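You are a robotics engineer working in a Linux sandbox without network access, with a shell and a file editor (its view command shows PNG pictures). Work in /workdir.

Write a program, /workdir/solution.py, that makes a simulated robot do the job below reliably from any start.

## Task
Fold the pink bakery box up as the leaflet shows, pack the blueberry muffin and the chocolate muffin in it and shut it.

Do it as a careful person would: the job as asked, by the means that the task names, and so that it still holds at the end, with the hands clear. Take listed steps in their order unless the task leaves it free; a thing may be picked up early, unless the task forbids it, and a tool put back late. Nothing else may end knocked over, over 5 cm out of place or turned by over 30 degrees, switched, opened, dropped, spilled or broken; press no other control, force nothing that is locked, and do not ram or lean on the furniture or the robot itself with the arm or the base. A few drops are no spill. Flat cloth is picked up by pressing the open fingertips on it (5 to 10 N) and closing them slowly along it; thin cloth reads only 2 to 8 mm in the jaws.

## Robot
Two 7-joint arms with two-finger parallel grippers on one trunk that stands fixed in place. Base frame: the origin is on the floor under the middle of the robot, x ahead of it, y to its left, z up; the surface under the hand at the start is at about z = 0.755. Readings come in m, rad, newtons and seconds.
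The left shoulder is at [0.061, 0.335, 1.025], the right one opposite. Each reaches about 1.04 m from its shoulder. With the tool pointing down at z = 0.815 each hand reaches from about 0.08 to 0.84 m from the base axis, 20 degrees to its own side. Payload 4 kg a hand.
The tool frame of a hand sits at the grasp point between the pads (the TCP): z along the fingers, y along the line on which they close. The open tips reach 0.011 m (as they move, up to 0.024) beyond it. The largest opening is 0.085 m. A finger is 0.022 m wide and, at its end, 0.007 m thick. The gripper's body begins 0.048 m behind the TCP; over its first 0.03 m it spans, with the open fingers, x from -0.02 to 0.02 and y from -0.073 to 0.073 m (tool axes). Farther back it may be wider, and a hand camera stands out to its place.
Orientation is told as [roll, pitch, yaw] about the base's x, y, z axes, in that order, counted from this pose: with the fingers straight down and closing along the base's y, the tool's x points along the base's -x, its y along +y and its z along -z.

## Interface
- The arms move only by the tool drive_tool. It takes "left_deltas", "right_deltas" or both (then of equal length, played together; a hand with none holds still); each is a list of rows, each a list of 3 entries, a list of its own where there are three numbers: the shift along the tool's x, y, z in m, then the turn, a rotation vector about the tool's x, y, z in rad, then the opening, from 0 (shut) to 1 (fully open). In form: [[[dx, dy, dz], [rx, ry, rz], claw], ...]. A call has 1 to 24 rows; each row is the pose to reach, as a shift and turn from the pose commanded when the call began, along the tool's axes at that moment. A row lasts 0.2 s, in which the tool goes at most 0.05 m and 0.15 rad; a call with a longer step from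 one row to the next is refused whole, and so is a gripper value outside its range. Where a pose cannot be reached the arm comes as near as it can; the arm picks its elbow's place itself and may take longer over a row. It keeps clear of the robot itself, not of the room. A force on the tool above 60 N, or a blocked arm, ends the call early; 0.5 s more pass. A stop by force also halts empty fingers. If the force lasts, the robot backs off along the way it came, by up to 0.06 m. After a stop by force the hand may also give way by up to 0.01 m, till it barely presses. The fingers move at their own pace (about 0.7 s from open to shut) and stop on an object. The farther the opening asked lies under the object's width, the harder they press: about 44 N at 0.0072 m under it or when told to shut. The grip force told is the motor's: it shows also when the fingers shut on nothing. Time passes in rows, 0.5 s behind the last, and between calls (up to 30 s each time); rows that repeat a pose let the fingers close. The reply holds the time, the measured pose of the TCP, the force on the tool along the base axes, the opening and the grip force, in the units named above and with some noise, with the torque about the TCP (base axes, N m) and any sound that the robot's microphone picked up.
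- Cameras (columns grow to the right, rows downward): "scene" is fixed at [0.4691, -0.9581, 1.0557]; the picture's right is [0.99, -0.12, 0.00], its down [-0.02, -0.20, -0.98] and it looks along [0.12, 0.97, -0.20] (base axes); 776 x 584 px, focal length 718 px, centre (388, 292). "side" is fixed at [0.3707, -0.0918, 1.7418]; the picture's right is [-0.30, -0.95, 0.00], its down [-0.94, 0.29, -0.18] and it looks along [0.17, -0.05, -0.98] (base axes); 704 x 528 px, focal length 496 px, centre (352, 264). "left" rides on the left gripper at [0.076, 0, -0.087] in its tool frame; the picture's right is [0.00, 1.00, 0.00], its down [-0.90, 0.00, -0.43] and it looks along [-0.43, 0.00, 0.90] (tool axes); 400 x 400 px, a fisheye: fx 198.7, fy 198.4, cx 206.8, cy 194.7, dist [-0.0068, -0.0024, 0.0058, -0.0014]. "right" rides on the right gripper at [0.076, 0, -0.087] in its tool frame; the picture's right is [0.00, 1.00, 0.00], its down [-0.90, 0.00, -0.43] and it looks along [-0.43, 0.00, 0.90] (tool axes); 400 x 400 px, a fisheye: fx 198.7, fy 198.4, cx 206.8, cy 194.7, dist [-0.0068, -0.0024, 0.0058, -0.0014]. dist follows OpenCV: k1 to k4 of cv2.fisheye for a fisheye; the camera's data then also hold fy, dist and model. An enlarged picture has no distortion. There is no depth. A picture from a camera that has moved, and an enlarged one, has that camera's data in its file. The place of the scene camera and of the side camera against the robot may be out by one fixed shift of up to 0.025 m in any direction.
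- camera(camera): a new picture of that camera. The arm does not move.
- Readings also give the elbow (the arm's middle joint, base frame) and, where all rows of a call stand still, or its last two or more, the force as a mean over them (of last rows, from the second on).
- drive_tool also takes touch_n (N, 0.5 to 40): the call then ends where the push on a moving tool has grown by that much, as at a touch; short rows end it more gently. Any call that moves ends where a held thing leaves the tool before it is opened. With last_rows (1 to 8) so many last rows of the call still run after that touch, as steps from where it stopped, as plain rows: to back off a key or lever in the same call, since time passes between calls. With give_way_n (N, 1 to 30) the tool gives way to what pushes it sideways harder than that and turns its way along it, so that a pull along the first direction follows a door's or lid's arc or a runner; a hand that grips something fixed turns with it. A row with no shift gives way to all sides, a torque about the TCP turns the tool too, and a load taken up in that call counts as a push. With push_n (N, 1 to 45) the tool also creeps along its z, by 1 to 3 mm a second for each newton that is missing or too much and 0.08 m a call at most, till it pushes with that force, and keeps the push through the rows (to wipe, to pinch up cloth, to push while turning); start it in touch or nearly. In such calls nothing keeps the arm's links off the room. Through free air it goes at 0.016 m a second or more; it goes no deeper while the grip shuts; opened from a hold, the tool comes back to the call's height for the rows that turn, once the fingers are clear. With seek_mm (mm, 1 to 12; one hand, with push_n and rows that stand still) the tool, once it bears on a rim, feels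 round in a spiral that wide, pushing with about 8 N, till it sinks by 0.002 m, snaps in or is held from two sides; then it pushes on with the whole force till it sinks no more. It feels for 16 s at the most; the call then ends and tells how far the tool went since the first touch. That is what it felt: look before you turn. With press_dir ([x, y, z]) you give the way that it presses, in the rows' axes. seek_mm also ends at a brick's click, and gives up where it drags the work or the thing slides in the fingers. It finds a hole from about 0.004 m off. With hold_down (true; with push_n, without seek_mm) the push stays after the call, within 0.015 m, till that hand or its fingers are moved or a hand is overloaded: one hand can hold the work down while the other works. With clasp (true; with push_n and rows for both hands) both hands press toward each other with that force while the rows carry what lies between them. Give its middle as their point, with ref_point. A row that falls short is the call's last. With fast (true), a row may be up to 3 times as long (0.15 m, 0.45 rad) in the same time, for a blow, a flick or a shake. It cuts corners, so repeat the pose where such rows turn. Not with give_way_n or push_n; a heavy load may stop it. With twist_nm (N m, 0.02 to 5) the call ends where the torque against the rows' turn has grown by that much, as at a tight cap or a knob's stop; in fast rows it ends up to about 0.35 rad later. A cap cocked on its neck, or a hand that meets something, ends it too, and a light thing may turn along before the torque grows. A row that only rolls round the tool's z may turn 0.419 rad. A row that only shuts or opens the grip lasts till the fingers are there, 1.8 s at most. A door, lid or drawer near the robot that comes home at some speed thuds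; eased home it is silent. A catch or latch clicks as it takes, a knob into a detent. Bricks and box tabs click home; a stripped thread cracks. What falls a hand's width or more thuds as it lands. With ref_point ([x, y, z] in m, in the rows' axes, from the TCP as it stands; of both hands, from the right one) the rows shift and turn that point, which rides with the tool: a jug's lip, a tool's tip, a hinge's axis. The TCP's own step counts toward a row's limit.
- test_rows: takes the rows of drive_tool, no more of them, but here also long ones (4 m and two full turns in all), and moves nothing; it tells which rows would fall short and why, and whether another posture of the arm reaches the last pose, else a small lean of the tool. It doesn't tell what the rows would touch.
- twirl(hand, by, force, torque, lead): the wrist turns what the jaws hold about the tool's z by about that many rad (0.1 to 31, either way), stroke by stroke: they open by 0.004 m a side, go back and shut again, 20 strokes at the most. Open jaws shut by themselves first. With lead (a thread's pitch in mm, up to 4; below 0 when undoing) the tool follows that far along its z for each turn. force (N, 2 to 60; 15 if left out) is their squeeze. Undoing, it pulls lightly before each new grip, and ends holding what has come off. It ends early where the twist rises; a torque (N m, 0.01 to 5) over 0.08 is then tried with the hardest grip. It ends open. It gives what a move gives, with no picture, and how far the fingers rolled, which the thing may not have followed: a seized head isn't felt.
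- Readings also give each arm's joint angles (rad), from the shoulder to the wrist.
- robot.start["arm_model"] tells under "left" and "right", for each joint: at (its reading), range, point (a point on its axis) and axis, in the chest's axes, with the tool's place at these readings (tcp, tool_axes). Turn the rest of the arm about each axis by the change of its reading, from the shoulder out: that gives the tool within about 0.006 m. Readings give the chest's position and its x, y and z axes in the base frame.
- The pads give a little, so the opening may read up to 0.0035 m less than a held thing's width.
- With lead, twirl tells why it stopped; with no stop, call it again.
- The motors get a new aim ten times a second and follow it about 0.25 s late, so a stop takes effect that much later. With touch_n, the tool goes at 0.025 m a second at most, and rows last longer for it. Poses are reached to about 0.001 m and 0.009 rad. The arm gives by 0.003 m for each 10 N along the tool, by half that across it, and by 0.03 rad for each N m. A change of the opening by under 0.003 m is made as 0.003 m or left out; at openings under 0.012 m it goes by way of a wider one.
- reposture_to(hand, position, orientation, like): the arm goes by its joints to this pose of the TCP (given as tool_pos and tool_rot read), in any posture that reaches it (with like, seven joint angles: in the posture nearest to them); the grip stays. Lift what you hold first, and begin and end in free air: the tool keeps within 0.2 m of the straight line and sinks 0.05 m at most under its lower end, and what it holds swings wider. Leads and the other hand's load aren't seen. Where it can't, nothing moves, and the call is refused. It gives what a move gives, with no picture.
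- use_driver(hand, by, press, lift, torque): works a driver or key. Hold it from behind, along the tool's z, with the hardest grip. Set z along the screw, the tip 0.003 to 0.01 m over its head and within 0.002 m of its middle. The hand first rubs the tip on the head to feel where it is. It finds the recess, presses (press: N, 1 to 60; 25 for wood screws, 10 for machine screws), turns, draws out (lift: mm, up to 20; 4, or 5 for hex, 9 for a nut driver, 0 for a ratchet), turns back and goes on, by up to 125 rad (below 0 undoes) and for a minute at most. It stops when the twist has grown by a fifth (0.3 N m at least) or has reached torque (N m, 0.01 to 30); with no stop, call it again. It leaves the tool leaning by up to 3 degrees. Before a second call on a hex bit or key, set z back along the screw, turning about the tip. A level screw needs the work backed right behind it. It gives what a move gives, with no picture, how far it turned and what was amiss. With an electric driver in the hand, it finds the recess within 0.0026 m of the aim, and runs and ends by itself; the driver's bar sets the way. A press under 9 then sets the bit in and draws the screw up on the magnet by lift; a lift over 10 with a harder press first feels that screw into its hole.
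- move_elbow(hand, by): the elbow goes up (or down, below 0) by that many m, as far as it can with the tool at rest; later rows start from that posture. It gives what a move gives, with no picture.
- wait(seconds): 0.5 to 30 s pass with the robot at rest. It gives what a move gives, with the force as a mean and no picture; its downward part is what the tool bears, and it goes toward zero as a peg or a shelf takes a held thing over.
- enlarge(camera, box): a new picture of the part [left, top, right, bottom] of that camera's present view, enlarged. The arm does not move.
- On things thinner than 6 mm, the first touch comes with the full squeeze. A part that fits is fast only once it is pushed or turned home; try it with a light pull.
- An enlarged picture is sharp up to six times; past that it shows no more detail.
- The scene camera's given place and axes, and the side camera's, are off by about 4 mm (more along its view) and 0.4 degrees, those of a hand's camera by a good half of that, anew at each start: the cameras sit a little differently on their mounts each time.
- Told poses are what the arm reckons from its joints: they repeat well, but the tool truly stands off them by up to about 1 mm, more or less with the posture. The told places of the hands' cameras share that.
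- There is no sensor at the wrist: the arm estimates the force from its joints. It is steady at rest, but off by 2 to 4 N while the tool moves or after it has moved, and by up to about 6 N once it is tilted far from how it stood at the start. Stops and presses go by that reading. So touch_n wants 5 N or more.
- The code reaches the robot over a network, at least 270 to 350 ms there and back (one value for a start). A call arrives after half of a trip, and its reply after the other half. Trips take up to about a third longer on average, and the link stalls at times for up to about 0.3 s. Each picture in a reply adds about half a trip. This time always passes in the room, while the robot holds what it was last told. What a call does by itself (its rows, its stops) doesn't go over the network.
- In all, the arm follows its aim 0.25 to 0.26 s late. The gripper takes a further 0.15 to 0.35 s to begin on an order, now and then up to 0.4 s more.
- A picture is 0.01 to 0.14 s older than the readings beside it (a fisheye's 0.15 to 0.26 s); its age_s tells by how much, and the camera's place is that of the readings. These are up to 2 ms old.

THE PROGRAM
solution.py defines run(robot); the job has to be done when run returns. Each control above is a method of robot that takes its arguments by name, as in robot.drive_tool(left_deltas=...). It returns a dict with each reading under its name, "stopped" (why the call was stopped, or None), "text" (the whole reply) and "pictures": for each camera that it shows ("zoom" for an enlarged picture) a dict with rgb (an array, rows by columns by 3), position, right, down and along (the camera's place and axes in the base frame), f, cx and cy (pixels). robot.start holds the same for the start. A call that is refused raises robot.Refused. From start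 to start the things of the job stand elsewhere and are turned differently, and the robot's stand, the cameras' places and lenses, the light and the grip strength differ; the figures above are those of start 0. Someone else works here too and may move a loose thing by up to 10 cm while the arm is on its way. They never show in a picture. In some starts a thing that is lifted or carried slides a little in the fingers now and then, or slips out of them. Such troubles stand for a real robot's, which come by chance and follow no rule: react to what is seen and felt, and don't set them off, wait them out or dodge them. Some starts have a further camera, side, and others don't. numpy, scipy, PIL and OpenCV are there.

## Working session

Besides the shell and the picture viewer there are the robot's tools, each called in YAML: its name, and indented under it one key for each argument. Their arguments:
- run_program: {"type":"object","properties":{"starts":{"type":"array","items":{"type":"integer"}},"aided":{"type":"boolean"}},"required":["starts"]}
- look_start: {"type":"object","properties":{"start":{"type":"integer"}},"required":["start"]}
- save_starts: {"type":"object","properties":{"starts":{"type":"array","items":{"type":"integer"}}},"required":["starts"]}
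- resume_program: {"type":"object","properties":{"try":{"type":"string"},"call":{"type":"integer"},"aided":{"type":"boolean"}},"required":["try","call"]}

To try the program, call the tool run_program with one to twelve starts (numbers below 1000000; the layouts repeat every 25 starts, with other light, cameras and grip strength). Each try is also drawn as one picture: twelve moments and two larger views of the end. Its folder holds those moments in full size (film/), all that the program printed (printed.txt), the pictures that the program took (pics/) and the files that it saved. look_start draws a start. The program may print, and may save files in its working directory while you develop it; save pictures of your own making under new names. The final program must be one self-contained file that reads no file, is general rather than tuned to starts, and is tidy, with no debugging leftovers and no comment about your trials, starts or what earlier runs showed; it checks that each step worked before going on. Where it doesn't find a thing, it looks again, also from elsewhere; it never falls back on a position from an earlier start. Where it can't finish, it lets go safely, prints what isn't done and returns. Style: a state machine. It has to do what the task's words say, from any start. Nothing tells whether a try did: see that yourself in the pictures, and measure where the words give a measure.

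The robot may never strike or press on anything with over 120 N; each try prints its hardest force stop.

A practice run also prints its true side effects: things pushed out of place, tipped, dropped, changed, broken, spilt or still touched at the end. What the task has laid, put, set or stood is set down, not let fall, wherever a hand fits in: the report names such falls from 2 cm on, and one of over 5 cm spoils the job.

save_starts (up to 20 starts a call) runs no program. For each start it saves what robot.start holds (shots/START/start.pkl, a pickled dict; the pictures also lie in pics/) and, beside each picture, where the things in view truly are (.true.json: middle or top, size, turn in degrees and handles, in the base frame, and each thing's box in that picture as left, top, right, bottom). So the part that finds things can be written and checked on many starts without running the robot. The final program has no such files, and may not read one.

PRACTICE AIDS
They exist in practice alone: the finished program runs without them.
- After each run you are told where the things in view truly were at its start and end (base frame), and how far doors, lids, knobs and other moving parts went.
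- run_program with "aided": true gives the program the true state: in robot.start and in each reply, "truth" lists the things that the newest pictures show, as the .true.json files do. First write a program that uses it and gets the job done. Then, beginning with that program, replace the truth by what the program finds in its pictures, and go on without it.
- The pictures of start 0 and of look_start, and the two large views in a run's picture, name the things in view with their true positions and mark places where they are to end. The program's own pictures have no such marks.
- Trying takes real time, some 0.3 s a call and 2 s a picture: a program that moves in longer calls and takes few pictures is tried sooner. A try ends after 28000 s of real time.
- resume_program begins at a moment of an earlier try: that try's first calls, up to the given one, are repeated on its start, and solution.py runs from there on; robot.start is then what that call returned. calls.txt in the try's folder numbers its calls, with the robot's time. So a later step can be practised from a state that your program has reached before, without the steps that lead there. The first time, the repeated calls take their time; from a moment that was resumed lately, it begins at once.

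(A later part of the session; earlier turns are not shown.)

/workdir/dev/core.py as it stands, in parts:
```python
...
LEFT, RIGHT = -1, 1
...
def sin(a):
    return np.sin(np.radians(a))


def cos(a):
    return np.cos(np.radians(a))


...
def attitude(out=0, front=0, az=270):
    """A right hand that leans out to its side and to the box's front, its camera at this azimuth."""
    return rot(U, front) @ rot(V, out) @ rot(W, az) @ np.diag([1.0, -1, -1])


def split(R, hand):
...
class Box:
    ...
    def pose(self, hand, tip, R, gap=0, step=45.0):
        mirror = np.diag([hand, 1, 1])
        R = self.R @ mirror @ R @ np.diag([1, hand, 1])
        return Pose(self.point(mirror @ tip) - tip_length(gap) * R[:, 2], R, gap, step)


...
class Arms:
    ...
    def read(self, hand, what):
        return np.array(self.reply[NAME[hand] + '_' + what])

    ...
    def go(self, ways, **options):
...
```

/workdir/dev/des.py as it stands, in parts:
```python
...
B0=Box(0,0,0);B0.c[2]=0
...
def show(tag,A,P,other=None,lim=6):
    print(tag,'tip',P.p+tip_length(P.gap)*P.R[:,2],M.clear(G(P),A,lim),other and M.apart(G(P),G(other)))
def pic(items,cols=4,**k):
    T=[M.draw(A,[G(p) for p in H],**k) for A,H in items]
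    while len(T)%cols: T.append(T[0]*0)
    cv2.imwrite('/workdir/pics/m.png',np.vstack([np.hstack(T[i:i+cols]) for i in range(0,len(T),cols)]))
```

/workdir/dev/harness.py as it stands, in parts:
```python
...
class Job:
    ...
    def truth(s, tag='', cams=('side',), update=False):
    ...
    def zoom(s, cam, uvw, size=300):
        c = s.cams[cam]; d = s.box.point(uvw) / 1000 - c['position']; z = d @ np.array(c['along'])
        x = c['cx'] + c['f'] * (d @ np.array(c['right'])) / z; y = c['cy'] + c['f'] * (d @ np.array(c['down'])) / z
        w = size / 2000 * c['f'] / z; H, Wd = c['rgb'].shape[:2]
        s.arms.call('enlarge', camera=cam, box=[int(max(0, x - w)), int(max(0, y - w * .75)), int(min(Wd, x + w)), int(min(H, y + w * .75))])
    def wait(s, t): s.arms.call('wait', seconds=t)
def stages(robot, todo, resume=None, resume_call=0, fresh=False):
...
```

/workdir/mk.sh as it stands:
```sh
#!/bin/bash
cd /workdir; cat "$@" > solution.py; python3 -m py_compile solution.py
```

resume_program:
  try: "030_start22"
  call: 166
  aided: true

```text
start 22: the program ran to its end; ended at 429 s after 56 calls; force stops 0; side effects: none; picture: runs/032_start22/film.png
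truly, at the start (base frame, m): pink bakery box middle [0.506, -0.135, 0.756], turned -91.0 degrees; blueberry muffin middle [0.478, 0.162, 0.787], turned 84.0 degrees; pink bakery box inside top [0.51, -0.135, 0.757], turned -91.0 degrees; chocolate muffin middle [0.577, 0.152, 0.787], turned 124.0 degrees; muffin board middle [0.528, 0.157, 0.761], turned -96.0 degrees; pink bakery box right outer wall middle [0.505, -0.242, 0.756], turned to -0.0 degrees (shut 90.0, open 0.0); pink bakery box right wall top middle [0.504, -0.275, 0.756], turned to -0.0 degrees (shut 90.0, open 0.0); pink bakery box right front ear middle [0.432, -0.226, 0.756], turned to -0.0 degrees (shut 90.0, open 0.0); pink bakery box right inner wall middle [0.504, -0.308, 0.756], turned to -0.0 degrees (shut 90.0, open 0.0); pink bakery box right back ear middle [0.577, -0.228, 0.756], turned to 0.0 degrees (shut 90.0, open 0.0); pink bakery box front wall middle [0.432, -0.134, 0.756], turned to 0.0 degrees (shut 90.0, open 0.0); pink bakery box left inner wall middle [0.508, 0.038, 0.756], turned to -0.0 degrees (shut 90.0, open 0.0); pink bakery box back wall middle [0.58, -0.136, 0.756], turned to -0.0 degrees (shut 90.0, open 0.0); pink bakery box right lid wing middle [0.653, -0.227, 0.756], turned to 0.0 degrees (shut 90.0, open 0.0); pink bakery box left wall top middle [0.507, 0.005, 0.756], turned to -0.0 degrees (shut 90.0, open 0.0); pink bakery box lid middle [0.654, -0.137, 0.756], turned to -0.0 degrees (shut 90.0, open 0.0)
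truly, at the end (base frame, m): pink bakery box middle [0.409, -0.153, 0.756], turned -93.0 degrees; blueberry muffin middle [0.352, 0.165, 0.778], turned 93.0 degrees; pink bakery box inside top [0.413, -0.153, 0.757], turned -93.0 degrees; chocolate muffin middle [0.424, -0.125, 0.777], turned 125.0 degrees; pink bakery box left wall top middle [0.412, -0.079, 0.818], turned to 84.1 degrees (shut 90.0, open 0.0); pink bakery box left lid wing middle [0.435, -0.089, 0.861], turned to 96.0 degrees (shut 90.0, open 0.0); pink bakery box left front ear middle [0.386, -0.078, 0.786], turned to 89.3 degrees (shut 90.0, open 0.0); pink bakery box left inner wall middle [0.412, -0.082, 0.788], turned to 95.2 degrees (shut 90.0, open 0.0); pink bakery box left outer wall middle [0.412, -0.077, 0.787], turned to 89.6 degrees (shut 90.0, open 0.0); pink bakery box tuck flap middle [0.428, -0.154, 0.9], turned to 97.2 degrees (shut 90.0, open 0.0); pink bakery box front wall middle [0.364, -0.151, 0.787], turned to 87.5 degrees (shut 90.0, open 0.0); pink bakery box left back ear middle [0.438, -0.081, 0.785], turned to 89.3 degrees (shut 90.0, open 0.0); pink bakery box lid middle [0.454, -0.155, 0.86], turned to 0.2 degrees (shut 90.0, open 0.0); pink bakery box back wall middle [0.453, -0.155, 0.787], turned to 88.7 degrees (shut 90.0, open 0.0); pink bakery box right lid wing middle [0.429, -0.22, 0.861], turned to 94.3 degrees (shut 90.0, open 0.0); pink bakery box right wall top middle [0.405, -0.227, 0.818], turned to 82.9 degrees (shut 90.0, open 0.0)
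truly, parts that move: pink bakery box right outer wall turns from 90 (shut) to 0 (open) degrees: -0 at the start, -0 to 89.6 on the way, 89.6 at the end; pink bakery box right wall top turns from 90 (shut) to 0 (open) degrees: -0 at the start, -0 to 82.9 on the way, 82.9 at the end; pink bakery box right front ear turns from 90 (shut) to 0 (open) degrees: -0 at the start, -0 to 89.3 on the way, 89.3 at the end; pink bakery box right inner wall turns from 90 (shut) to 0 (open) degrees: -0 at the start, -0 to 96.7 on the way, 96.5 at the end; pink bakery box right back ear turns from 90 (shut) to 0 (open) degrees: 0 at the start, 0 to 89.4 on the way, 89.3 at the end; pink bakery box front wall turns from 90 (shut) to 0 (open) degrees: 0 at the start, 0 to 90.1 on the way, 87.5 at the end; pink bakery box left inner wall turns from 90 (shut) to 0 (open) degrees: -0 at the start, -0 to 97.7 on the way, 95.2 at the end; pink bakery box back wall turns from 90 (shut) to 0 (open) degrees: -0 at the start, -0 to 88.7 on the way, 88.7 at the end
1
[169] ('hold', 6.8) bw=64 fw=88 lbe=89 lfe=89 liw=98 low=90 lwt=83 rfe=89 riw=97 rlw=-1 rwt=83 | [ 0.1 -1.   1. ] (-93.0, 0) F [-0.6 -0.4 -2.1] [ 1.8 -0.4 -2.3]
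[172] clamped fw=88 lbe=89 lfe=89 liw=98 low=90 lwt=83 rbe=89 riw=97 row=90 rwt=83 | [0. 0. 1.] (-93.0, 0) F [-0.1  0.3 -1.1] [ 1.  -1.5  2.2]
[176] upright fw=88 l=4 lbe=90 lfe=90 liw=98 low=90 lwt=83 rbe=89 riw=97 row=90 rwt=83 | [ 0.1 -1.   1. ] (-93.0, 0) F [-1.4  0.6 -0.7] [ 2.  -3.2  2.4]
[179] free bw=86 l=4 lfe=89 liw=96 low=90 lwt=83 rbe=89 rfe=89 riw=97 row=90 rwt=83 | [ 0.1 -1.   1. ] (-93.0, 0) F [-0.7  0.5 -1.6] [ 1.5 -2.4  1.9]
== tuck call 179 t 355.3
[183] 90 bw=86 fw=88 l=5 lwt=83 rbe=89 rfe=89 riw=97 rlw=2 row=90 rwt=83 tf=91 | [ 1.2 -2.9  1. ] (-91.0, 0) F [ 0.7 -0.6  1.6] [0.4 0.3 2.4]
[186] 163 bw=86 l=4 lbe=89 lwt=83 rbe=89 rfe=89 riw=97 row=90 rwt=83 tf=163 | [ 0.1 -1.   1. ] (-93.0, 0) F [-0.9 -2.3  0.6] [ 0.6 -2.4  1.5]
[190] rest bw=86 fw=88 l=4 lwt=83 rbe=89 rfe=89 riw=97 row=90 rwt=83 tf=97 | [-1.  -0.1  1. ] (-93.0, 0) F [-1.7 -0.7 -2.6] [-0.5 -1.4  1. ]
== wing_left call 190 t 374.1
[193] 60 bw=86 l=4 lbe=89 llw=49 lwt=83 rbe=89 rfe=89 riw=97 rlw=3 row=90 rwt=83 tf=97 | [ 2.2 -3.9  1. ] (-90.0, 0) F [-0.3  2.1 -3.4] [ 0.4 -0.2  0.7]
[196] 163 l=3 lbe=89 liw=96 llw=163 lwt=83 rbe=89 rfe=89 riw=96 row=90 rwt=83 tf=97 | [0. 0. 1.] (-93.0, 0) F [-2.5  3.3 -2.6] [ 2.  -3.9  2.4]
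[200] rest bw=87 l=3 lbe=89 llw=96 lwt=83 rbe=89 rfe=89 riw=96 row=90 rwt=83 tf=97 | [0. 0. 1.] (-93.0, 0) F [-1.3  0.1 -3. ] [ 0.7 -4.   2.7]
[204] ('hold', 6.8) l=3 lbe=89 lfe=89 liw=96 llw=96 low=90 lwt=84 rbe=89 riw=96 row=90 rwt=83 | [0. 0. 1.] (-93.0, 0) F [ 0.  -2.3 -0.4] [ 2.2 -1.5  3.2]
[207] unclamped bw=87 fw=88 l=1 lbe=89 lfe=89 liw=96 llw=96 low=90 lwt=84 rbe=89 rwt=83 | [-0.1  1.   1. ] (-93.0, 0) F [-0.1 -1.6 -0.4] [ 0.3 -2.5 -0.2]
== wing_right call 207 t 405.3
[210] 60 fw=88 lbe=90 lfe=90 liw=96 llw=96 low=90 lwt=84 rbe=89 riw=96 rlw=42 row=90 rwt=83 | [0. 0. 2.] (-93.0, 1) F [0.6 0.1 1.7] [ 2.3 -3.3  0. ]
[213] 163 fw=88 l=-1 lbe=89 lfe=89 liw=97 llw=96 low=90 lwt=84 rbe=89 rlw=161 rwt=83 tf=97 | [-0.1  1.   1. ] (-93.0, 0) F [ 1.1 -0.7  1.1] [ 2.3 -2.5  0.8]
[217] rest bw=89 fw=88 lbe=89 lfe=89 liw=97 llw=96 low=90 lwt=84 rlw=94 rwt=83 tf=97 | [-0.1  1.   1. ] (-93.0, 0) F [ 0.9 -0.8 -0.6] [ 1.  -0.8 -0.3]
[221] free bw=89 fw=88 lbe=89 lfe=89 liw=95 llw=96 low=90 lwt=84 rlw=94 rwt=83 tf=97 | [-0.1  1.   1. ] (-93.0, 0) F [-0.7 -0.5 -1.7] [ 3.4  0.2 -1. ]
== end call 222 t 427.6
```

```bash
cd /workdir; cat dev/e6.py; cat dev/e9.py; cat dev/model.py; cat dev/des.py; cat dev/dry.py
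```

```text
EDGE=333
def along(a): return np.array([0,cos(a),sin(a)])
def drag(j):
    j.truth('start',update=True);B=j.box
    T=Box(EDGE+80,B.y-20,-90)
    R=attitude(0,0,180)
    def at(B,c,z,step): return {h:B.pose(h,(123.7+c,-h*(51.5+c),z),R,0,step) for h in NAME}
    def way(L): return {h:[d[h] for d in L] for h in NAME}
    j.go(way([at(B,9,70,45),at(B,9,8,30),at(B,9,-1.5,5),at(B,2,-1.5,5)]))
    j.go(way([at(Box(*(np.array([B.x,B.y,B.yaw])*(1-f)+f*np.array([T.x,T.y,T.yaw]))),2,-1.5,15) for f in np.linspace(0,1,4)[1:]]+[at(T,0,-1.5,5)]))
    j.go(way([at(T,5,3,5),at(T,5,70,45)]))
    j.box=T;j.truth('drag',update=True)
def prelift(j):
    B=j.box;R=attitude(25,0,180);Q=attitude(15,25,90)
    p=touching(np.array([30,68,.8]),W,R)
    j.go({RIGHT:[B.pose(RIGHT,p+15*W,R),B.pose(RIGHT,p-6*W,R,0,6)],LEFT:[B.pose(LEFT,(35,-140,60),Q)]})
    def on(b,f):
        p=43.5*V+87*along(180-b)+61.5*along(180-b-f)-11*Q[:,0]+16*Q[:,2];p[0]=35
        return B.pose(LEFT,p,Q,0,14)
    path=[(0,-5),(0,5),(0,15),(2,25),(6,33),(14,38),(25,40),(36,42),(48,44)]
    j.go({LEFT:[B.pose(LEFT,(35,-135,-18),Q)]+[on(*a) for a in path[:5]]});j.truth('a')
    j.go({LEFT:[on(*a) for a in path[5:]]});j.truth('b');j.zoom('scene',(0,0,40),400);j.wait(2)
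    j.go({LEFT:[on(*a) for a in ((30,35),(15,25))]+[B.pose(LEFT,(35,-135,60),Q)]});j.truth('c')
    j.go({RIGHT:[B.pose(RIGHT,p+10*W,R,0,6),B.pose(RIGHT,(120,60,110),R)]});j.truth('d')
def hold(j):
    B=j.box;R=attitude(25,50,270);p=touching(np.array([50,-22,.8]),W,R)
    j.go({LEFT:[B.pose(LEFT,p+100*W-20*V,R),B.pose(LEFT,p+15*W,R,0,20),B.pose(LEFT,p-6*W,R,0,6)],RIGHT:B.pose(RIGHT,(160,190,110),attitude(45,0,0))})
    j.truth('held',update=True);j.zoom('scene',(0,60,40),400)
def back(j):
    B=j.box
    def lid(b,l,r,d,R,u=48,step=15):
        p=43.5*V+62*along(b)+r*along(b+l)+d*along(b+l-90)+u*U
        return B.pose(RIGHT,p,R,0,step)
    def on(a,R): return B.pose(RIGHT,touching(43.5*V+50*along(a)+40*U+.8*W,along(a-90),R),R,0,12)
    R=attitude(45,0,0)
    j.go({RIGHT:[B.pose(RIGHT,(110,205,40),R),B.pose(RIGHT,(100,205,14),R),B.pose(RIGHT,(50,205,14),R,0,15)]});j.truth('under');j.zoom('scene',(0,60,40),400)
    j.go({RIGHT:[lid(b,l,102,d,attitude(45,0,az)) for b,l,d,az in ((22,5,24,10),(35,12,24,30),(48,20,20,55),(60,28,14,80),(72,35,12,90))]});j.truth('up');j.zoom('scene',(0,60,60),400)
    R=attitude(45,0,90)
    j.go({RIGHT:[lid(80,28,50,13,R,44),lid(86,20,15,13,R,40),on(90,R)]});j.truth('90')
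    j.go({RIGHT:[on(a,R) for a in (105,120)]});j.truth('120')
    j.go({RIGHT:[on(135,attitude(42,0,90)),on(150,attitude(38,0,90))]});j.truth('150');j.zoom('scene',(0,0,40),400);j.wait(5)
    j.go({RIGHT:[on(a,R) for a in (130,110,90,75)]+[B.pose(RIGHT,(150,100,100),R)]});j.truth('rest');j.zoom('scene',(0,60,60),400)
def run(robot): stages(robot,[drag,prelift,hold,back])
def put(j,u,h,g):
    B=j.box;R=attitude(0,0,180)
    j.go({LEFT:[B.pose(LEFT,(u,8,130),R,g),B.pose(LEFT,(u,13,70),R,g,25),B.pose(LEFT,(u,14,h+2.6),R,g,10)]});j.truth('in');print(j.arms.read(LEFT,'grasp_force'))
    j.zoom('scene',(0,0,50),250)
    j.go({LEFT:[B.pose(LEFT,(u,15,h+2.6),R,56)]*4+[B.pose(LEFT,(u,15,60),R,56,10),B.pose(LEFT,(u,5,130),R,56)]});j.truth('out',update=True)
    for n,t in j.spy.T.items():
        if n.endswith('muffin'): print(n,j.box.R.T@(np.array(t['centre'])*1000-j.box.c),t.get('tilt'))
def first(j):
    j.box=Box(406,-155,-93);H=j.arms.aim[LEFT]._replace(gap=45);j.arms.aim[RIGHT]=j.arms.aim[RIGHT]._replace(gap=0)
    j.go({LEFT:[H]*3+[H._replace(p=H.p+80*W)]});print(j.arms.measured(LEFT).gap,j.arms.read(LEFT,'grasp_force'))
    put(j,-29,14,45)
def second(j):
    B=j.box;R=attitude(0,0,180);M=Box(577,152,B.yaw)
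    j.go({LEFT:[M.pose(LEFT,(0,0,130),R,75),M.pose(LEFT,(0,0,12+19),R,75,25)]})
    j.go({LEFT:[M.pose(LEFT,(0,0,12+19),R,45)]*5});print(j.arms.measured(LEFT).gap,j.arms.read(LEFT,'grasp_force'))
    j.go({LEFT:[M.pose(LEFT,(0,0,130),R,45,25),B.pose(LEFT,(170,0,130),R,45)]});print(j.arms.measured(LEFT).gap,j.arms.read(LEFT,'grasp_force'))
    put(j,29,19,45)
    j.go({LEFT:B.pose(LEFT,(150,-25,130),attitude(20,10,200),40)});j.zoom('side',(0,0,30),220)
def run(robot): stages(robot,[first,second],('029_start22','end'),149,True)
"""Offline geometry: blank, gripper, arm."""
import numpy as np, pickle, cv2
from scipy.spatial.transform import Rotation as Rot
def rv(v): return Rot.from_rotvec(v).as_matrix()
def mir(P): return [(-u,v) for u,v in P][::-1]
def arcpts(c,r,a0,a1,n): return [(c[0]+r*np.cos(a),c[1]+r*np.sin(a)) for a in np.radians(np.linspace(a0,a1,n))]
EAR=[(73.5,45.7),(108.5,45.7),(112.7,50),(112.7,88),(88,103.2),(73.5,104.2)]
WING=[(67.6,107.5),(76,108.7),(85,111.7),(94,116.7),(103,123.7),(112,132.7),(121.5,143.5),(121.5,166.5),(67.6,185.5)]
tk=[(63.5,190)]+arcpts((43.5,226),20,0,90,6)
PANELS={ # name: parent, pivot, axis, outline
'base':(None,None,None,[(-75.8,-43.5),(75.8,-43.5),(75.8,43.5),(-75.8,43.5)]),
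'fw':('base',(0,-43.5),(-1,0),[(-73.5,-43.5),(-73.5,-105)]+arcpts((0,-105),10.5,180,0,7)+[(73.5,-105),(73.5,-43.5)]),
'bw':('base',(0,43.5),(1,0),[(-73.5,43.5),(73.5,43.5),(73.5,105.4),(-73.5,105.4)]),
'l':('bw',(0,105.4),(1,0),[(-67.6,105.4),(67.6,105.4),(67.6,190),(-67.6,190)]),
'tf':('l',(0,190),(1,0),tk+mir(tk))}
for s,k in((1,'r'),(-1,'l')):
    m=(lambda P:P) if s>0 else mir
    PANELS[k+'fe']=('fw',(73.5*s,0),(0,-s),m([(u,-v) for u,v in EAR]))
    PANELS[k+'be']=('bw',(73.5*s,0),(0,-s),m(EAR))
    PANELS[k+'lw']=('l',(67.6*s,0),(0,-s),m(WING))
    PANELS[k+'ow']=('base',(75.8*s,0),(0,-s),m([(75.8,-44.5),(137.7,-44.5),(137.7,44.5),(75.8,44.5)]))
    PANELS[k+'wt']=(k+'ow',(137.7*s,0),(0,-s),m([(137.7,-41.5),(142.6,-41.3),(142.6,41.3),(137.7,41.5)]))
    PANELS[k+'iw']=(k+'wt',(142.6*s,0),(0,-s),m([(142.6,-41.3),(203.2,-38.4),(203.2,38.4),(142.6,41.3)]))
def fold(A):
    T={}
    for n,(par,pv,ax,_) in PANELS.items():
        if par is None: T[n]=(np.eye(3),np.array([0,0,0.8]));continue
        R=rv(np.radians(A.get(n,0))*np.array([*ax,0.]));p=np.array([*pv,0.]);Q,t=T[par]
        T[n]=(Q@R,Q@(p-R@p)+t)
    return T
def pt(A,n,u,v,w=0): Q,t=fold(A)[n];return Q@np.array([u,v,w])+t
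_S={}
def samples(n,step=2.5):
    if n not in _S:
        P=np.array(PANELS[n][3],'f4');lo,hi=P.min(0),P.max(0)
        G=[(u,v) for u in np.arange(lo[0],hi[0],step) for v in np.arange(lo[1],hi[1],step) if cv2.pointPolygonTest(P,(float(u),float(v)),False)>0]
        for a,b in zip(P,np.roll(P,-1,0)):
            G+=[a+(b-a)*f for f in np.linspace(0,1,int(np.linalg.norm(b-a)/1.5)+2)]
        _S[n]=np.c_[np.array(G),np.zeros(len(G))]
    return _S[n]
def tipz(w): return 10.4+np.sqrt(57.5**2-(w/2-5.7)**2)-44
def bar(a,b,hx,th):
    a=np.array([0,*a],float);b=np.array([0,*b],float);d=b-a;L=np.linalg.norm(d);d/=L
    return ((a+b)/2,np.column_stack([[1,0,0],np.cross(d,[1,0,0]),d]),np.array([hx,th,L/2+th*.8]))
def bx(x,y,z): return (np.array([sum(x),sum(y),sum(z)])/2,np.eye(3),np.abs([x[1]-x[0],y[1]-y[0],z[1]-z[0]])/2)
def gripper(width):
    w=width/2;t=tipz(width);G={}
    a=np.arctan2(37,44)-np.arctan2(w-5.7,t-10.4+44)
    dr=(30.6+31.7*np.cos(a-0.117),-84+31.7*np.sin(a-0.117))
    for s,k in((1,'+'),(-1,'-')):
        G['pad'+k]=bx((-11,11),(s*w,s*(w+7)),(t-37.5,t))
        G['fol'+k]=bx((-7.5,7.5),(s*(w+5),s*(w+13.5)),(t-45,t-6))
        G['hull'+k]=bar((s*(w+9.5),t-11),(s*(w+26),t-45),7.5,4)
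        G['fol2'+k]=bar((s*(w+7.5),t-44.5),(s*(w+26),t-50),13.5,6.5)
        G['spr'+k]=bar((s*13.2,-78),(s*(w+7.5),t-44.5),18,6)
        G['cpl'+k]=bar((s*dr[0],dr[1]),(s*(w+26),t-50),14,6)
        G['drv'+k]=bar((s*30.6,-84),(s*dr[0],dr[1]),6,8)
        G['palm'+k]=bar((s*30,-80),(s*9,-57),15,11)
    G['palm']=bx((-15,15),(-20,20),(-96,-48))
    for i,an in enumerate((0,30,60)):
        Q=rv([0,0,np.radians(an)])
        G['body%d'%i]=(np.array([0,0,-119]),Q,np.array([37,10,24.]));G['bodyb%d'%i]=(np.array([0,0,-119]),Q,np.array([10,37,24.]))
        G['wr%d'%i]=(np.array([0,0,-245]),Q,np.array([43,12,103.]));G['wrb%d'%i]=(np.array([0,0,-245]),Q,np.array([12,43,103.]))
    G['vision']=bx((35,80),(-45,45),(-166,-138))
    G['cam']=(np.array([82,0,-99.]),rv([0,-0.445,0]),np.array([13,14,13.]))
    G['stalk']=(np.array([55,0,-111.]),rv([0,-0.445,0]),np.array([20,6,5.]))
    G['box']=bx((-56,-31),(-18,18),(-118,-77))
    return G
def place(G,p,R): return {n:(p+R@c,R@Q,h) for n,(c,Q,h) in G.items()}
def sdf(B,P):
    c,Q,h=B;d=np.abs((P-c)@Q)-h
    return np.linalg.norm(np.maximum(d,0),axis=1)+np.minimum(d.max(1),0)
CORN=np.array([[i,j,k] for i in(-1,1) for j in(-1,1) for k in(-1,1)],float)
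EDGES=[(a,b) for a in range(8) for b in range(a) if np.abs(CORN[a]-CORN[b]).sum()==2]
def corners(B): c,Q,h=B;return c+(CORN*h)@Q.T
def edgepts(B,step=5):
    C=corners(B);return np.vstack([C[a]+(C[b]-C[a])*np.linspace(0,1,int(np.linalg.norm(C[a]-C[b])/step)+2)[:,None] for a,b in EDGES])
def hand(tip,R,width=0,off=(0,0,0)):
    return place(gripper(width),np.array(tip,float)-R@(np.array([0,0,tipz(width)])+off),R)
def clear(G,A,lim=6):
    T=fold(A);out={}
    for n in PANELS:
        P=samples(n)@T[n][0].T+T[n][1]
        d,g=min((sdf(B,P).min()-0.8,g) for g,B in G.items())
        if d<lim: out[n]=(round(float(d),1),g)
    d,g=min((corners(B)[:,2].min(),g) for g,B in G.items())
    if d<lim: out['table']=(round(float(d),1),g)
    return out
def apart(G,H):
    PG=np.vstack([edgepts(B) for B in G.values()]);PH=np.vstack([edgepts(B) for B in H.values()])
    a=min((sdf(B,PH).min(),g) for g,B in G.items());b=min((sdf(B,PG).min(),g) for g,B in H.items())
    return round(float(min(a[0],b[0])),1),a[1],b[1]
def draw(A,hands=(),az=-60,el=25,size=(420,380),scale=1.1,centre=(0,10,70),extra=()):
    a,e=np.radians([az,el]);f=np.array([np.cos(a)*np.cos(e),np.sin(a)*np.cos(e),np.sin(e)])
    r=np.array([-np.sin(a),np.cos(a),0]);u=np.cross(f,r);W,H=size
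    im=np.full((H,W,3),245,'u1');zb=np.full((H,W),-1e9);Y,X=np.mgrid[:H,:W]
    def poly(P,col):
        P=P-centre;q=np.c_[W/2+scale*P@r,H/2-scale*P@u];d=P@f
        M=np.zeros((H,W),'u1');cv2.fillPoly(M,[np.round(q*16).astype('i4')],1,shift=4);cv2.polylines(M,[np.round(q*16).astype('i4')],True,2,shift=4)
        co=np.linalg.lstsq(np.c_[q,np.ones(len(q))],d,rcond=1e-3)[0];m=M>0
        D=np.clip(co[0]*X[m]+co[1]*Y[m]+co[2],d.min(),d.max())+(M[m]==2)*.6;k=D>zb[m]
        yy,xx=Y[m][k],X[m][k];zb[yy,xx]=D[k];im[yy,xx]=np.where((M[yy,xx]==2)[:,None],20,col)
    T=fold(A)
    for n in PANELS:
        P=np.c_[np.array(PANELS[n][3]),np.zeros(len(PANELS[n][3]))]@T[n][0].T+T[n][1]
        nz=T[n][0][:,2]@f;poly(P,np.array([200,170,250] if nz>0 else [150,110,220])*(0.75+.25*abs(nz)))
    for G,col in zip(list(hands)+list(extra),([230,170,110],[110,200,130],[90,160,210],[90,160,210])):
        for B in G.values():
            C=corners(B)
            for ax in range(3):
                for s in(-1,1):
                    nz=s*B[1][:,ax]@f
                    if nz>0: i=np.where(CORN[:,ax]==s)[0][[0,1,3,2]];poly(C[i],np.array(col)*(.6+.4*nz))
    return im
AM=pickle.load(open('/workdir/shots/0/start.pkl','rb'))['arm_model']
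def fk(h,q):
    m=AM[h];R=np.eye(3);t=np.zeros(3);ax=[];pp=[]
    for i in range(7):
        a=np.array(m['axis'][i]);p=np.array(m['point'][i]);ax.append(R@a);pp.append(R@p+t)
        Q=rv(a/np.linalg.norm(a)*(q[i]-m['at'][i]));t=t+R@(p-Q@p);R=R@Q
    up=np.array([0,0,1.0248])
    return R@m['tcp']+t+up,R@np.array(m['tool_axes']).T,np.array(ax),np.array(pp)+up
def ik(h,p,R,q,n=60):
    q=np.array(q,float);lim=np.array(AM[h]['range'])
    for i in range(n):
        t,Q,ax,pp=fk(h,q);e=np.r_[p-t,0.3*Rot.from_matrix(R@Q.T).as_rotvec()]
        if np.linalg.norm(e)<2e-4: break
        J=np.vstack([np.cross(ax,t-pp).T,0.3*ax.T]);dq=J.T@np.linalg.solve(J@J.T+1e-4*np.eye(6),e)
        q=np.clip(q+dq*min(1,0.3/np.abs(dq).max()),lim[:,0],lim[:,1])
    return q,np.linalg.norm(e)
import sys;sys.path.insert(0,'/workdir/dev')
from core import *
import model as M
np.set_printoptions(precision=1,suppress=True,linewidth=200)
B0=Box(0,0,0);B0.c[2]=0
def G(P): return M.place(M.gripper(P.gap),P.p,P.R)
def show(tag,A,P,other=None,lim=6):
    print(tag,'tip',P.p+tip_length(P.gap)*P.R[:,2],M.clear(G(P),A,lim),other and M.apart(G(P),G(other)))
def pic(items,cols=4,**k):
    T=[M.draw(A,[G(p) for p in H],**k) for A,H in items]
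    while len(T)%cols: T.append(T[0]*0)
    cv2.imwrite('/workdir/pics/m.png',np.vstack([np.hstack(T[i:i+cols]) for i in range(0,len(T),cols)]))
import sys,json,glob,pickle;sys.path.insert(0,'/workdir/dev')
import numpy as np, model as M
from scipy.spatial.transform import Rotation as Rot
R0=np.diag([-1.,1,-1])
def truth(s):
    T={}
    for f in sorted(glob.glob(f'/workdir/shots/{s}/pics/*.true.json')):
        for t in json.load(open(f))['things']: T[t['name']]=t
    return list(T.values())
class Dry:
    class Refused(Exception): pass
    def __init__(s,n):
        s.start=pickle.load(open(f'/workdir/shots/{n}/start.pkl','rb'));s.start['truth']=truth(n)
        s.q={h:np.array(s.start[h+'_joint angles']) for h in('left','right')}
        s.P={h:(np.array(s.start[h+'_tool_pos']),Rot.from_euler('xyz',s.start[h+'_tool_rot']).as_matrix()@R0) for h in s.q}
        s.w={h:1. for h in s.q};s.t=0;s.n=0
    def reply(s):
        r=dict(s.start);r['text']='';r['time_s']=round(s.t,1)
        for h in s.q:
            r[h+'_tool_pos']=s.P[h][0].tolist();r[h+'_tool_rot']=Rot.from_matrix(s.P[h][1]@R0).as_euler('xyz').tolist();r[h+'_width']=s.w[h]*.085;r[h+'_joint angles']=s.q[h].tolist()
        return r
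    def drive_tool(s,left_deltas=None,right_deltas=None,**k):
        D={h:d for h,d in(('left',left_deltas),('right',right_deltas)) if d};P0=dict(s.P);s.n+=1;bad={};gap=(99,)
        N=len(next(iter(D.values())))
        for i in range(N):
            for h,d in D.items():
                p,R=P0[h];a,b,c=d[i];s.P[h]=(p+R@a,R@M.rv(b));s.w[h]=c
                s.q[h],e=M.ik(h,*s.P[h],s.q[h])
                if e>1e-3: bad[h]=(i,round(e,3),np.round(s.q[h],2))
            if i%3==0 or i==N-1:
                if np.linalg.norm(s.P['left'][0]-s.P['right'][0])<0.3:
                    gap=min(gap,M.apart(*[M.place(M.gripper(s.w[h]*85),s.P[h][0]*1000,s.P[h][1]) for h in s.q]))
        if bad: print('DRY call',s.n,'reach',bad)
        if gap[0]<28: print('DRY call',s.n,'gap',gap)
        s.t+=0.2*N+0.8
        return s.reply()
    def __getattr__(s,n): return lambda **k:s.reply()
if __name__=='__main__':
    import runpy,io,contextlib
    for n in sys.argv[1:]:
        f=io.StringIO();d=Dry(int(n))
        with contextlib.redirect_stdout(f): runpy.run_path('/workdir/solution.py')['run'](d)
        print('start',n,'calls',d.n,'t',round(d.t));print('\n'.join(l for l in f.getvalue().split('\n') if l.startswith('DRY')))
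```

View /workdir/runs/032_start22/film.png

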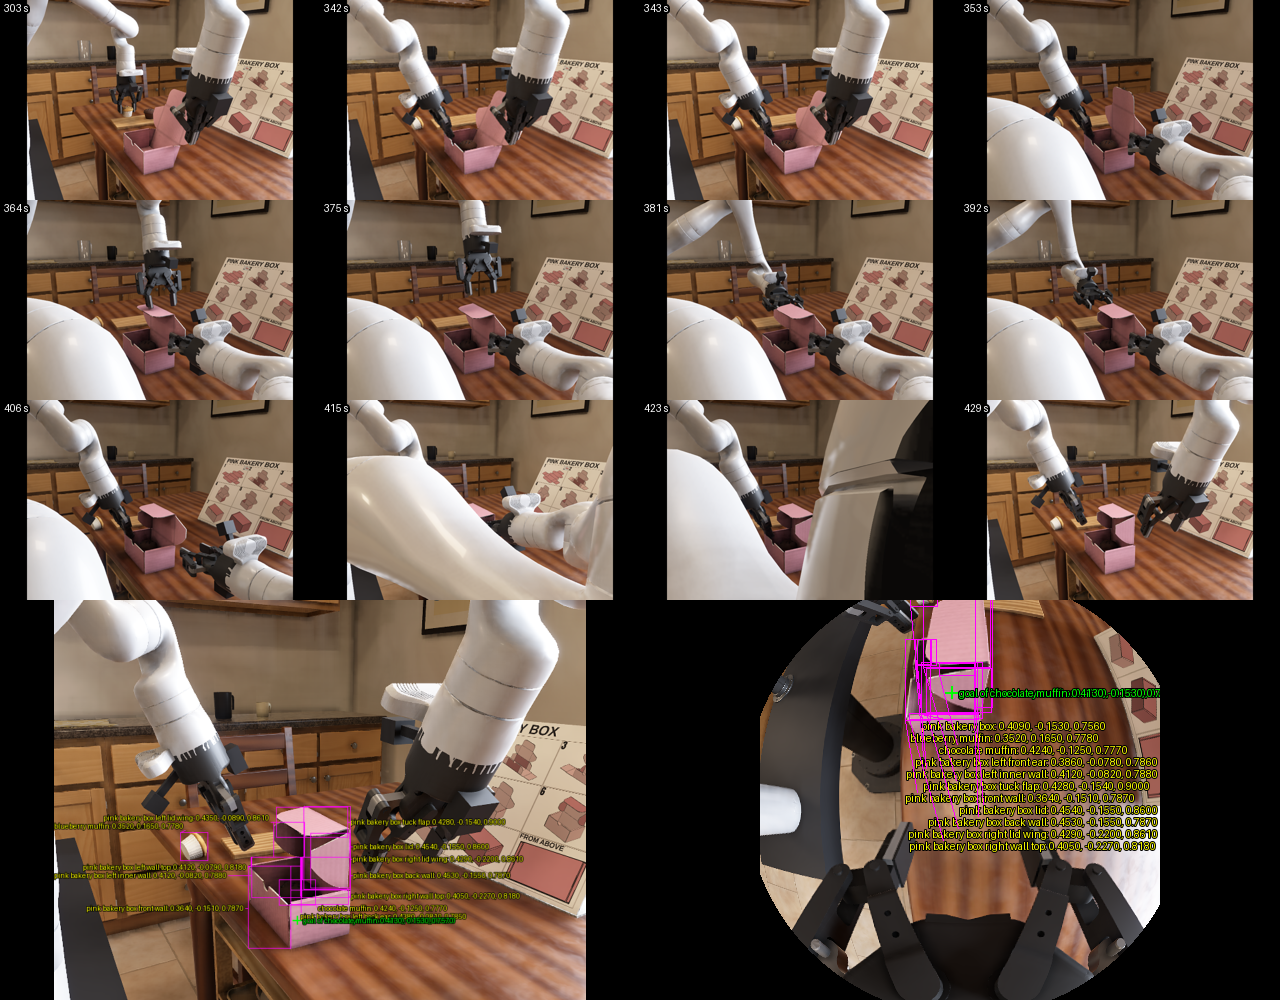

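```bash
cd /workdir; ls runs/032_start22/pics | tail -8; cat runs/032_start22/printed.txt | head -8; ls start0/pics; ls runs/031*
```

```text
263_scene.json
263_scene.png
266_side.json
266_side.png
267_scene.json
267_scene.png
268_zoom.json
268_zoom.png
== clamp call 166 t 336.1
[169] ('hold', 6.8) bw=64 fw=88 lbe=89 lfe=89 liw=98 low=90 lwt=83 rfe=89 riw=97 rlw=-1 rwt=83 | [ 0.1 -1.   1. ] (-93.0, 0) F [-0.6 -0.4 -2.1] [ 1.8 -0.4 -2.3]
[172] clamped fw=88 lbe=89 lfe=89 liw=98 low=90 lwt=83 rbe=89 riw=97 row=90 rwt=83 | [0. 0. 1.] (-93.0, 0) F [-0.1  0.3 -1.1] [ 1.  -1.5  2.2]
[176] upright fw=88 l=4 lbe=90 lfe=90 liw=98 low=90 lwt=83 rbe=89 riw=97 row=90 rwt=83 | [ 0.1 -1.   1. ] (-93.0, 0) F [-1.4  0.6 -0.7] [ 2.  -3.2  2.4]
[179] free bw=86 l=4 lfe=89 liw=96 low=90 lwt=83 rbe=89 rfe=89 riw=97 row=90 rwt=83 | [ 0.1 -1.   1. ] (-93.0, 0) F [-0.7  0.5 -1.6] [ 1.5 -2.4  1.9]
== tuck call 179 t 355.3
[183] 90 bw=86 fw=88 l=5 lwt=83 rbe=89 rfe=89 riw=97 rlw=2 row=90 rwt=83 tf=91 | [ 1.2 -2.9  1. ] (-91.0, 0) F [ 0.7 -0.6  1.6] [0.4 0.3 2.4]
[186] 163 bw=86 l=4 lbe=89 lwt=83 rbe=89 rfe=89 riw=97 row=90 rwt=83 tf=163 | [ 0.1 -1.   1. ] (-93.0, 0) F [-0.9 -2.3  0.6] [ 0.6 -2.4  1.5]
000_left.json
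000_left.png
000_right.json
000_right.png
000_scene.json
000_scene.png
000_side.json
000_side.png
runs/031_start1:
calls.txt
ck_end.pkl
ck_grip.pkl
film
film.png
pics
printed.txt
solution.py

runs/031_start22:
calls.txt
ck_end.pkl
ck_grip.pkl
film
film.png
pics
printed.txt
solution.py
```

View /workdir/runs/032_start22/pics/268_zoom.png

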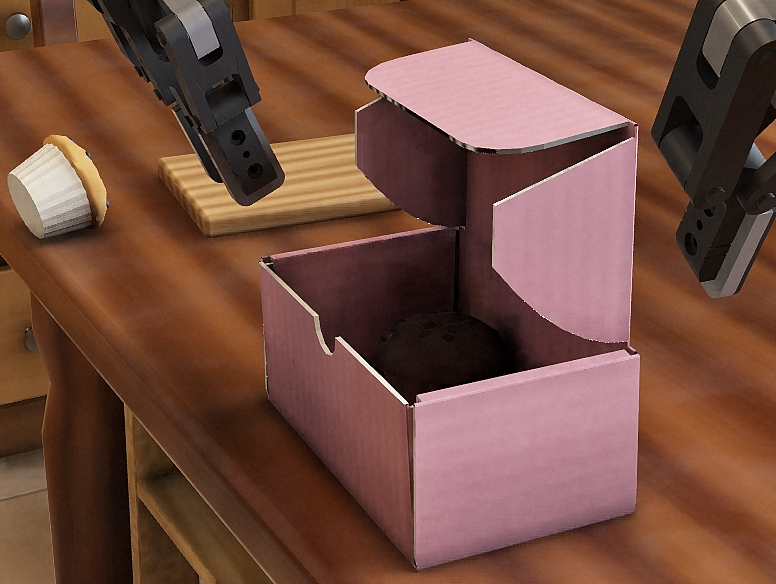

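```bash
cd /workdir; cat > dev/e12.py <<'E'
def A(a): return np.array([0,-sin(a),cos(a)])
def N(a): return np.array([0,cos(a),sin(a)])
HINGE=np.array([0,44.5,62.7])
def vgrip(th,t,lean,gap):
    R=attitude(0,lean,180);y=N(lean);P=HINGE+84.6*A(th)
    # far tip on lid, near tip on tuck
    d=np.linalg.solve(np.c_[-A(th),-A(th+t)][1:],(gap*y-.8*N(th)+.8*N(th+t))[1:])
    far=P-d[0]*A(th)+.8*N(th)
    return far-y*gap/2,R,gap
def press(th,d,lean,gap):
    far=HINGE+(84.6-d)*A(th)+.8*N(th)
    return far-N(lean)*gap/2,attitude(0,lean,180),gap
def report(j,tag): j.truth(tag,cams=('side','scene'))
def close(j):
    B=j.box
    j.go({LEFT:[B.pose(LEFT,(100,-30,200),attitude(15,5,200),50),B.pose(LEFT,(0,35,190),attitude(0,0,180),45),B.pose(LEFT,(0,32,146),attitude(0,0,180),42,15)]+[B.pose(LEFT,*vgrip(0,t,0,g),6) for t,g in ((105,34),(114,31))]});report(j,0)
    j.go({LEFT:[B.pose(LEFT,*vgrip(th,114,th/2,31),8) for th in (10,20,30,40,48)]});report(j,48);j.zoom('scene',(0,0,70),300)
    j.go({LEFT:[B.pose(LEFT,*vgrip(th,114,th/2,31),6) for th in (54,60)]});report(j,60);j.zoom('scene',(0,0,70),300)
    j.go({LEFT:[B.pose(LEFT,*press(th,d,30,g),6) for th,d,g in ((60,27,40),(62,27,50),(64,27,60),(70,27,60),(80,27,60))]});report(j,80)
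    j.go({LEFT:[B.pose(LEFT,*press(th,d,30,g),3) for th,d,g in ((86,27,60),(92,27,60))]});report(j,92);j.zoom('scene',(0,0,70),300);j.wait(4)
    j.go({LEFT:[B.pose(LEFT,*press(th,d,30,g),6) for th,d,g in ((80,27,60),(60,27,60))]+[B.pose(LEFT,(60,-50,170),attitude(10,10,180),60)]});report(j,'free');j.zoom('scene',(0,0,70),300)
def run(robot): stages(robot,[close],('032_start22','end'),222,True)
E
cat > t.py <<'E'
import sys;sys.path.insert(0,'dev')
from des import *
exec(open('dev/e12.py').read().split('def report')[0])
F=dict(fw=88,bw=89,rfe=89,lfe=89,rbe=89,lbe=89,row=90,low=90,rwt=84,lwt=84,riw=96,liw=96,rlw=95,llw=95)
L=[]
for th in (0,20,48,60):
    P=B0.pose(LEFT,*vgrip(th,114,th/2,31));a=dict(F,l=th,tf=114);show(th,a,P);L.append((a,[P]))
for th,g in ((62,50),(70,60),(80,60),(92,60)):
    P=B0.pose(LEFT,*press(th,27,30,g));a=dict(F,l=th,tf=100);show(th,a,P);L.append((a,[P]))
pic(L,az=0,el=10,size=(300,300),scale=1,centre=(0,0,110))
E
python t.py; ./mk.sh dev/core.py dev/harness.py dev/e12.py
```

```text
0 tip [  0.   29.8 134.7] {'l': (-1.6, 'pad-'), 'tf': (-1.6, 'pad-')} None
20 tip [  0.    7.1 123.1] {'l': (-1.1, 'pad-'), 'tf': (0.6, 'pad+')} None
48 tip [  0.  -14.2  97.5] {'l': (-0.4, 'pad-'), 'tf': (0.7, 'pad+')} None
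60 tip [  0.  -19.1  84.8] {'l': (-0.3, 'pad-'), 'tf': (0.3, 'pad+')} None
62 tip [  0.  -27.6  77.9] {'fw': (4.0, 'pad+'), 'l': (-0.8, 'pad-'), 'tf': (5.5, 'pad+')} None
70 tip [  0.  -35.3  68.2] {'l': (-0.8, 'pad-')} None
80 tip [  0.  -38.1  58.5] {'l': (-0.8, 'pad-')} None
92 tip [  0.  -39.1  46.5] {'l': (-0.9, 'pad-')} None
```

resume_program:
  try: "032_start22"
  call: 222
  aided: true

```text
start 22: the program crashed; ended at 442 s after 8 calls; force stops 0; side effects: muffin box lid is still touched; muffin box flap is still touched; picture: runs/033_start22/film.png
truly, at the start (base frame, m): pink bakery box middle [0.506, -0.135, 0.756], turned -91.0 degrees; blueberry muffin middle [0.478, 0.162, 0.787], turned 84.0 degrees; pink bakery box inside top [0.51, -0.135, 0.757], turned -91.0 degrees; chocolate muffin middle [0.577, 0.152, 0.787], turned 124.0 degrees; muffin board middle [0.528, 0.157, 0.761], turned -96.0 degrees; pink bakery box right outer wall middle [0.505, -0.242, 0.756], turned to -0.0 degrees (shut 90.0, open 0.0); pink bakery box right wall top middle [0.504, -0.275, 0.756], turned to -0.0 degrees (shut 90.0, open 0.0); pink bakery box right front ear middle [0.432, -0.226, 0.756], turned to -0.0 degrees (shut 90.0, open 0.0); pink bakery box right inner wall middle [0.504, -0.308, 0.756], turned to -0.0 degrees (shut 90.0, open 0.0); pink bakery box right back ear middle [0.577, -0.228, 0.756], turned to 0.0 degrees (shut 90.0, open 0.0); pink bakery box front wall middle [0.432, -0.134, 0.756], turned to 0.0 degrees (shut 90.0, open 0.0); pink bakery box left inner wall middle [0.508, 0.038, 0.756], turned to -0.0 degrees (shut 90.0, open 0.0); pink bakery box back wall middle [0.58, -0.136, 0.756], turned to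 -0.0 degrees (shut 90.0, open 0.0); pink bakery box right lid wing middle [0.653, -0.227, 0.756], turned to 0.0 degrees (shut 90.0, open 0.0); pink bakery box left wall top middle [0.507, 0.005, 0.756], turned to -0.0 degrees (shut 90.0, open 0.0); pink bakery box lid middle [0.654, -0.137, 0.756], turned to -0.0 degrees (shut 90.0, open 0.0)
truly, at the end (base frame, m): pink bakery box middle [0.411, -0.153, 0.756], turned -93.0 degrees; blueberry muffin middle [0.352, 0.165, 0.778], turned 93.0 degrees; pink bakery box inside top [0.415, -0.154, 0.757], turned -93.0 degrees; chocolate muffin middle [0.426, -0.126, 0.777], turned 125.0 degrees; pink bakery box tuck flap middle [0.379, -0.152, 0.841], turned to 113.7 degrees (shut 90.0, open 0.0); pink bakery box lid middle [0.419, -0.154, 0.843], turned to 52.3 degrees (shut 90.0, open 0.0); pink bakery box left lid wing middle [0.409, -0.088, 0.825], turned to 96.0 degrees (shut 90.0, open 0.0); pink bakery box front wall middle [0.366, -0.151, 0.787], turned to 87.5 degrees (shut 90.0, open 0.0); pink bakery box right lid wing middle [0.402, -0.219, 0.825], turned to 94.2 degrees (shut 90.0, open 0.0); pink bakery box left wall top middle [0.414, -0.08, 0.818], turned to 84.1 degrees (shut 90.0, open 0.0); pink bakery box right wall top middle [0.407, -0.227, 0.818], turned to 83.0 degrees (shut 90.0, open 0.0); pink bakery box back wall middle [0.453, -0.156, 0.787], turned to 91.2 degrees (shut 90.0, open 0.0); pink bakery box left front ear middle [0.388, -0.079, 0.786], turned to 89.3 degrees (shut 90.0, open 0.0); pink bakery box left inner wall middle [0.414, -0.083, 0.788], turned to 95.2 degrees (shut 90.0, open 0.0); pink bakery box right front ear middle [0.381, -0.226, 0.786], turned to 89.3 degrees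 (shut 90.0, open 0.0); pink bakery box right inner wall middle [0.407, -0.224, 0.788], turned to 96.3 degrees (shut 90.0, open 0.0)
truly, parts that move: pink bakery box right outer wall turns from 90 (shut) to 0 (open) degrees: -0 at the start, -0 to 89.6 on the way, 89.6 at the end; pink bakery box right wall top turns from 90 (shut) to 0 (open) degrees: -0 at the start, -0 to 83 on the way, 83 at the end; pink bakery box right front ear turns from 90 (shut) to 0 (open) degrees: -0 at the start, -0 to 89.3 on the way, 89.3 at the end; pink bakery box right inner wall turns from 90 (shut) to 0 (open) degrees: -0 at the start, -0 to 96.6 on the way, 96.3 at the end; pink bakery box right back ear turns from 90 (shut) to 0 (open) degrees: 0 at the start, 0 to 89.4 on the way, 89.3 at the end; pink bakery box front wall turns from 90 (shut) to 0 (open) degrees: 0 at the start, 0 to 87.9 on the way, 87.5 at the end; pink bakery box left inner wall turns from 90 (shut) to 0 (open) degrees: -0 at the start, -0 to 97.7 on the way, 95.2 at the end; pink bakery box back wall turns from 90 (shut) to 0 (open) degrees: -0 at the start, -0 to 91.2 on the way, 91.2 at the end
== close call 222 t 428.9
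[225] 0 bw=89 fw=88 l=3 lbe=89 liw=95 llw=96 lwt=84 rbe=89 riw=96 rlw=94 rwt=83 tf=113 | [0. 0. 1.] (-93.0, 0) F [ 0.5 -0.1 -0.5] [ 1.1 -1.3 -1.8]
[228] 48 bw=91 fw=88 l=46 lfe=89 liw=95 llw=96 lwt=84 rfe=89 riw=96 rlw=94 rwt=83 tf=114 | [0.9 1.1 1. ] (-93.0, 0) F [ 1.3 -0.4  0.3] [ 1.5 -0.6 -1.7]
  TXT 230 ["left hand out of reach, approached as far as the arm can: row 3 (row 3: the arm would meet the robot's body; short by 0.004 m and 0.017 rad)"]
Traceback (most recent call last):
  File "solution.py", line 214, in run
    def run(robot): stages(robot,[close],('032_start22','end'),222,True)
                    ~~~~~~^^^^^^^^^^^^^^^^^^^^^^^^^^^^^^^^^^^^^^^^^^^^^^
  File "solution.py", line 189, in stages
    f(j)
    ~^^^
  File "solution.py", line 210, in close
    j.go({LEFT:[B.pose(LEFT,*vgrip(th,114,th/2,31),6) for th in (54,60)]});report(j,60);j.zoom('scene',(0,0,70),300)
    ~~~~^^^^^^^^^^^^^^^^^^^^^^^^^^^^^^^^^^^^^^^^^^^^^^^^^^^^^^^^^^^^^^^^^^
  File "solution.py", line 120, in go
    stopped = self.call('drive_tool', **deltas, **options)['stopped']
              ~~~~~~~~~^^^^^^^^^^^^^^^^^^^^^^^^^^^^^^^^^^^
  File "solution.py", line 88, in call
    reply = getattr(self.robot, name)(**arguments)
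  File "solution.py", line 159, in f
    if 'out of reach' in r['text'] and name == 'drive_tool': raise RuntimeError('reach')
                                                             ^^^^^^^^^^^^^^^^^^^^^^^^^^^
RuntimeError: reach
```

```bash
cd /workdir; python - <<'E'
s=open('dev/e12.py').read()
s=s.replace("vgrip(th,114,th/2,31)","vgrip(th,114,th/5,31+th/30)").replace("press(th,d,30,g)","press(th,d,12,g)")
s=s.replace("((60,27,40),(62,27,50),(64,27,60),(70,27,60),(80,27,60))","((60,34,42),(62,34,52),(64,32,60),(70,30,60),(80,27,60))")
open('dev/e12.py','w').write(s)
E
./mk.sh dev/core.py dev/harness.py dev/e12.py
```

```text
(no output)
```

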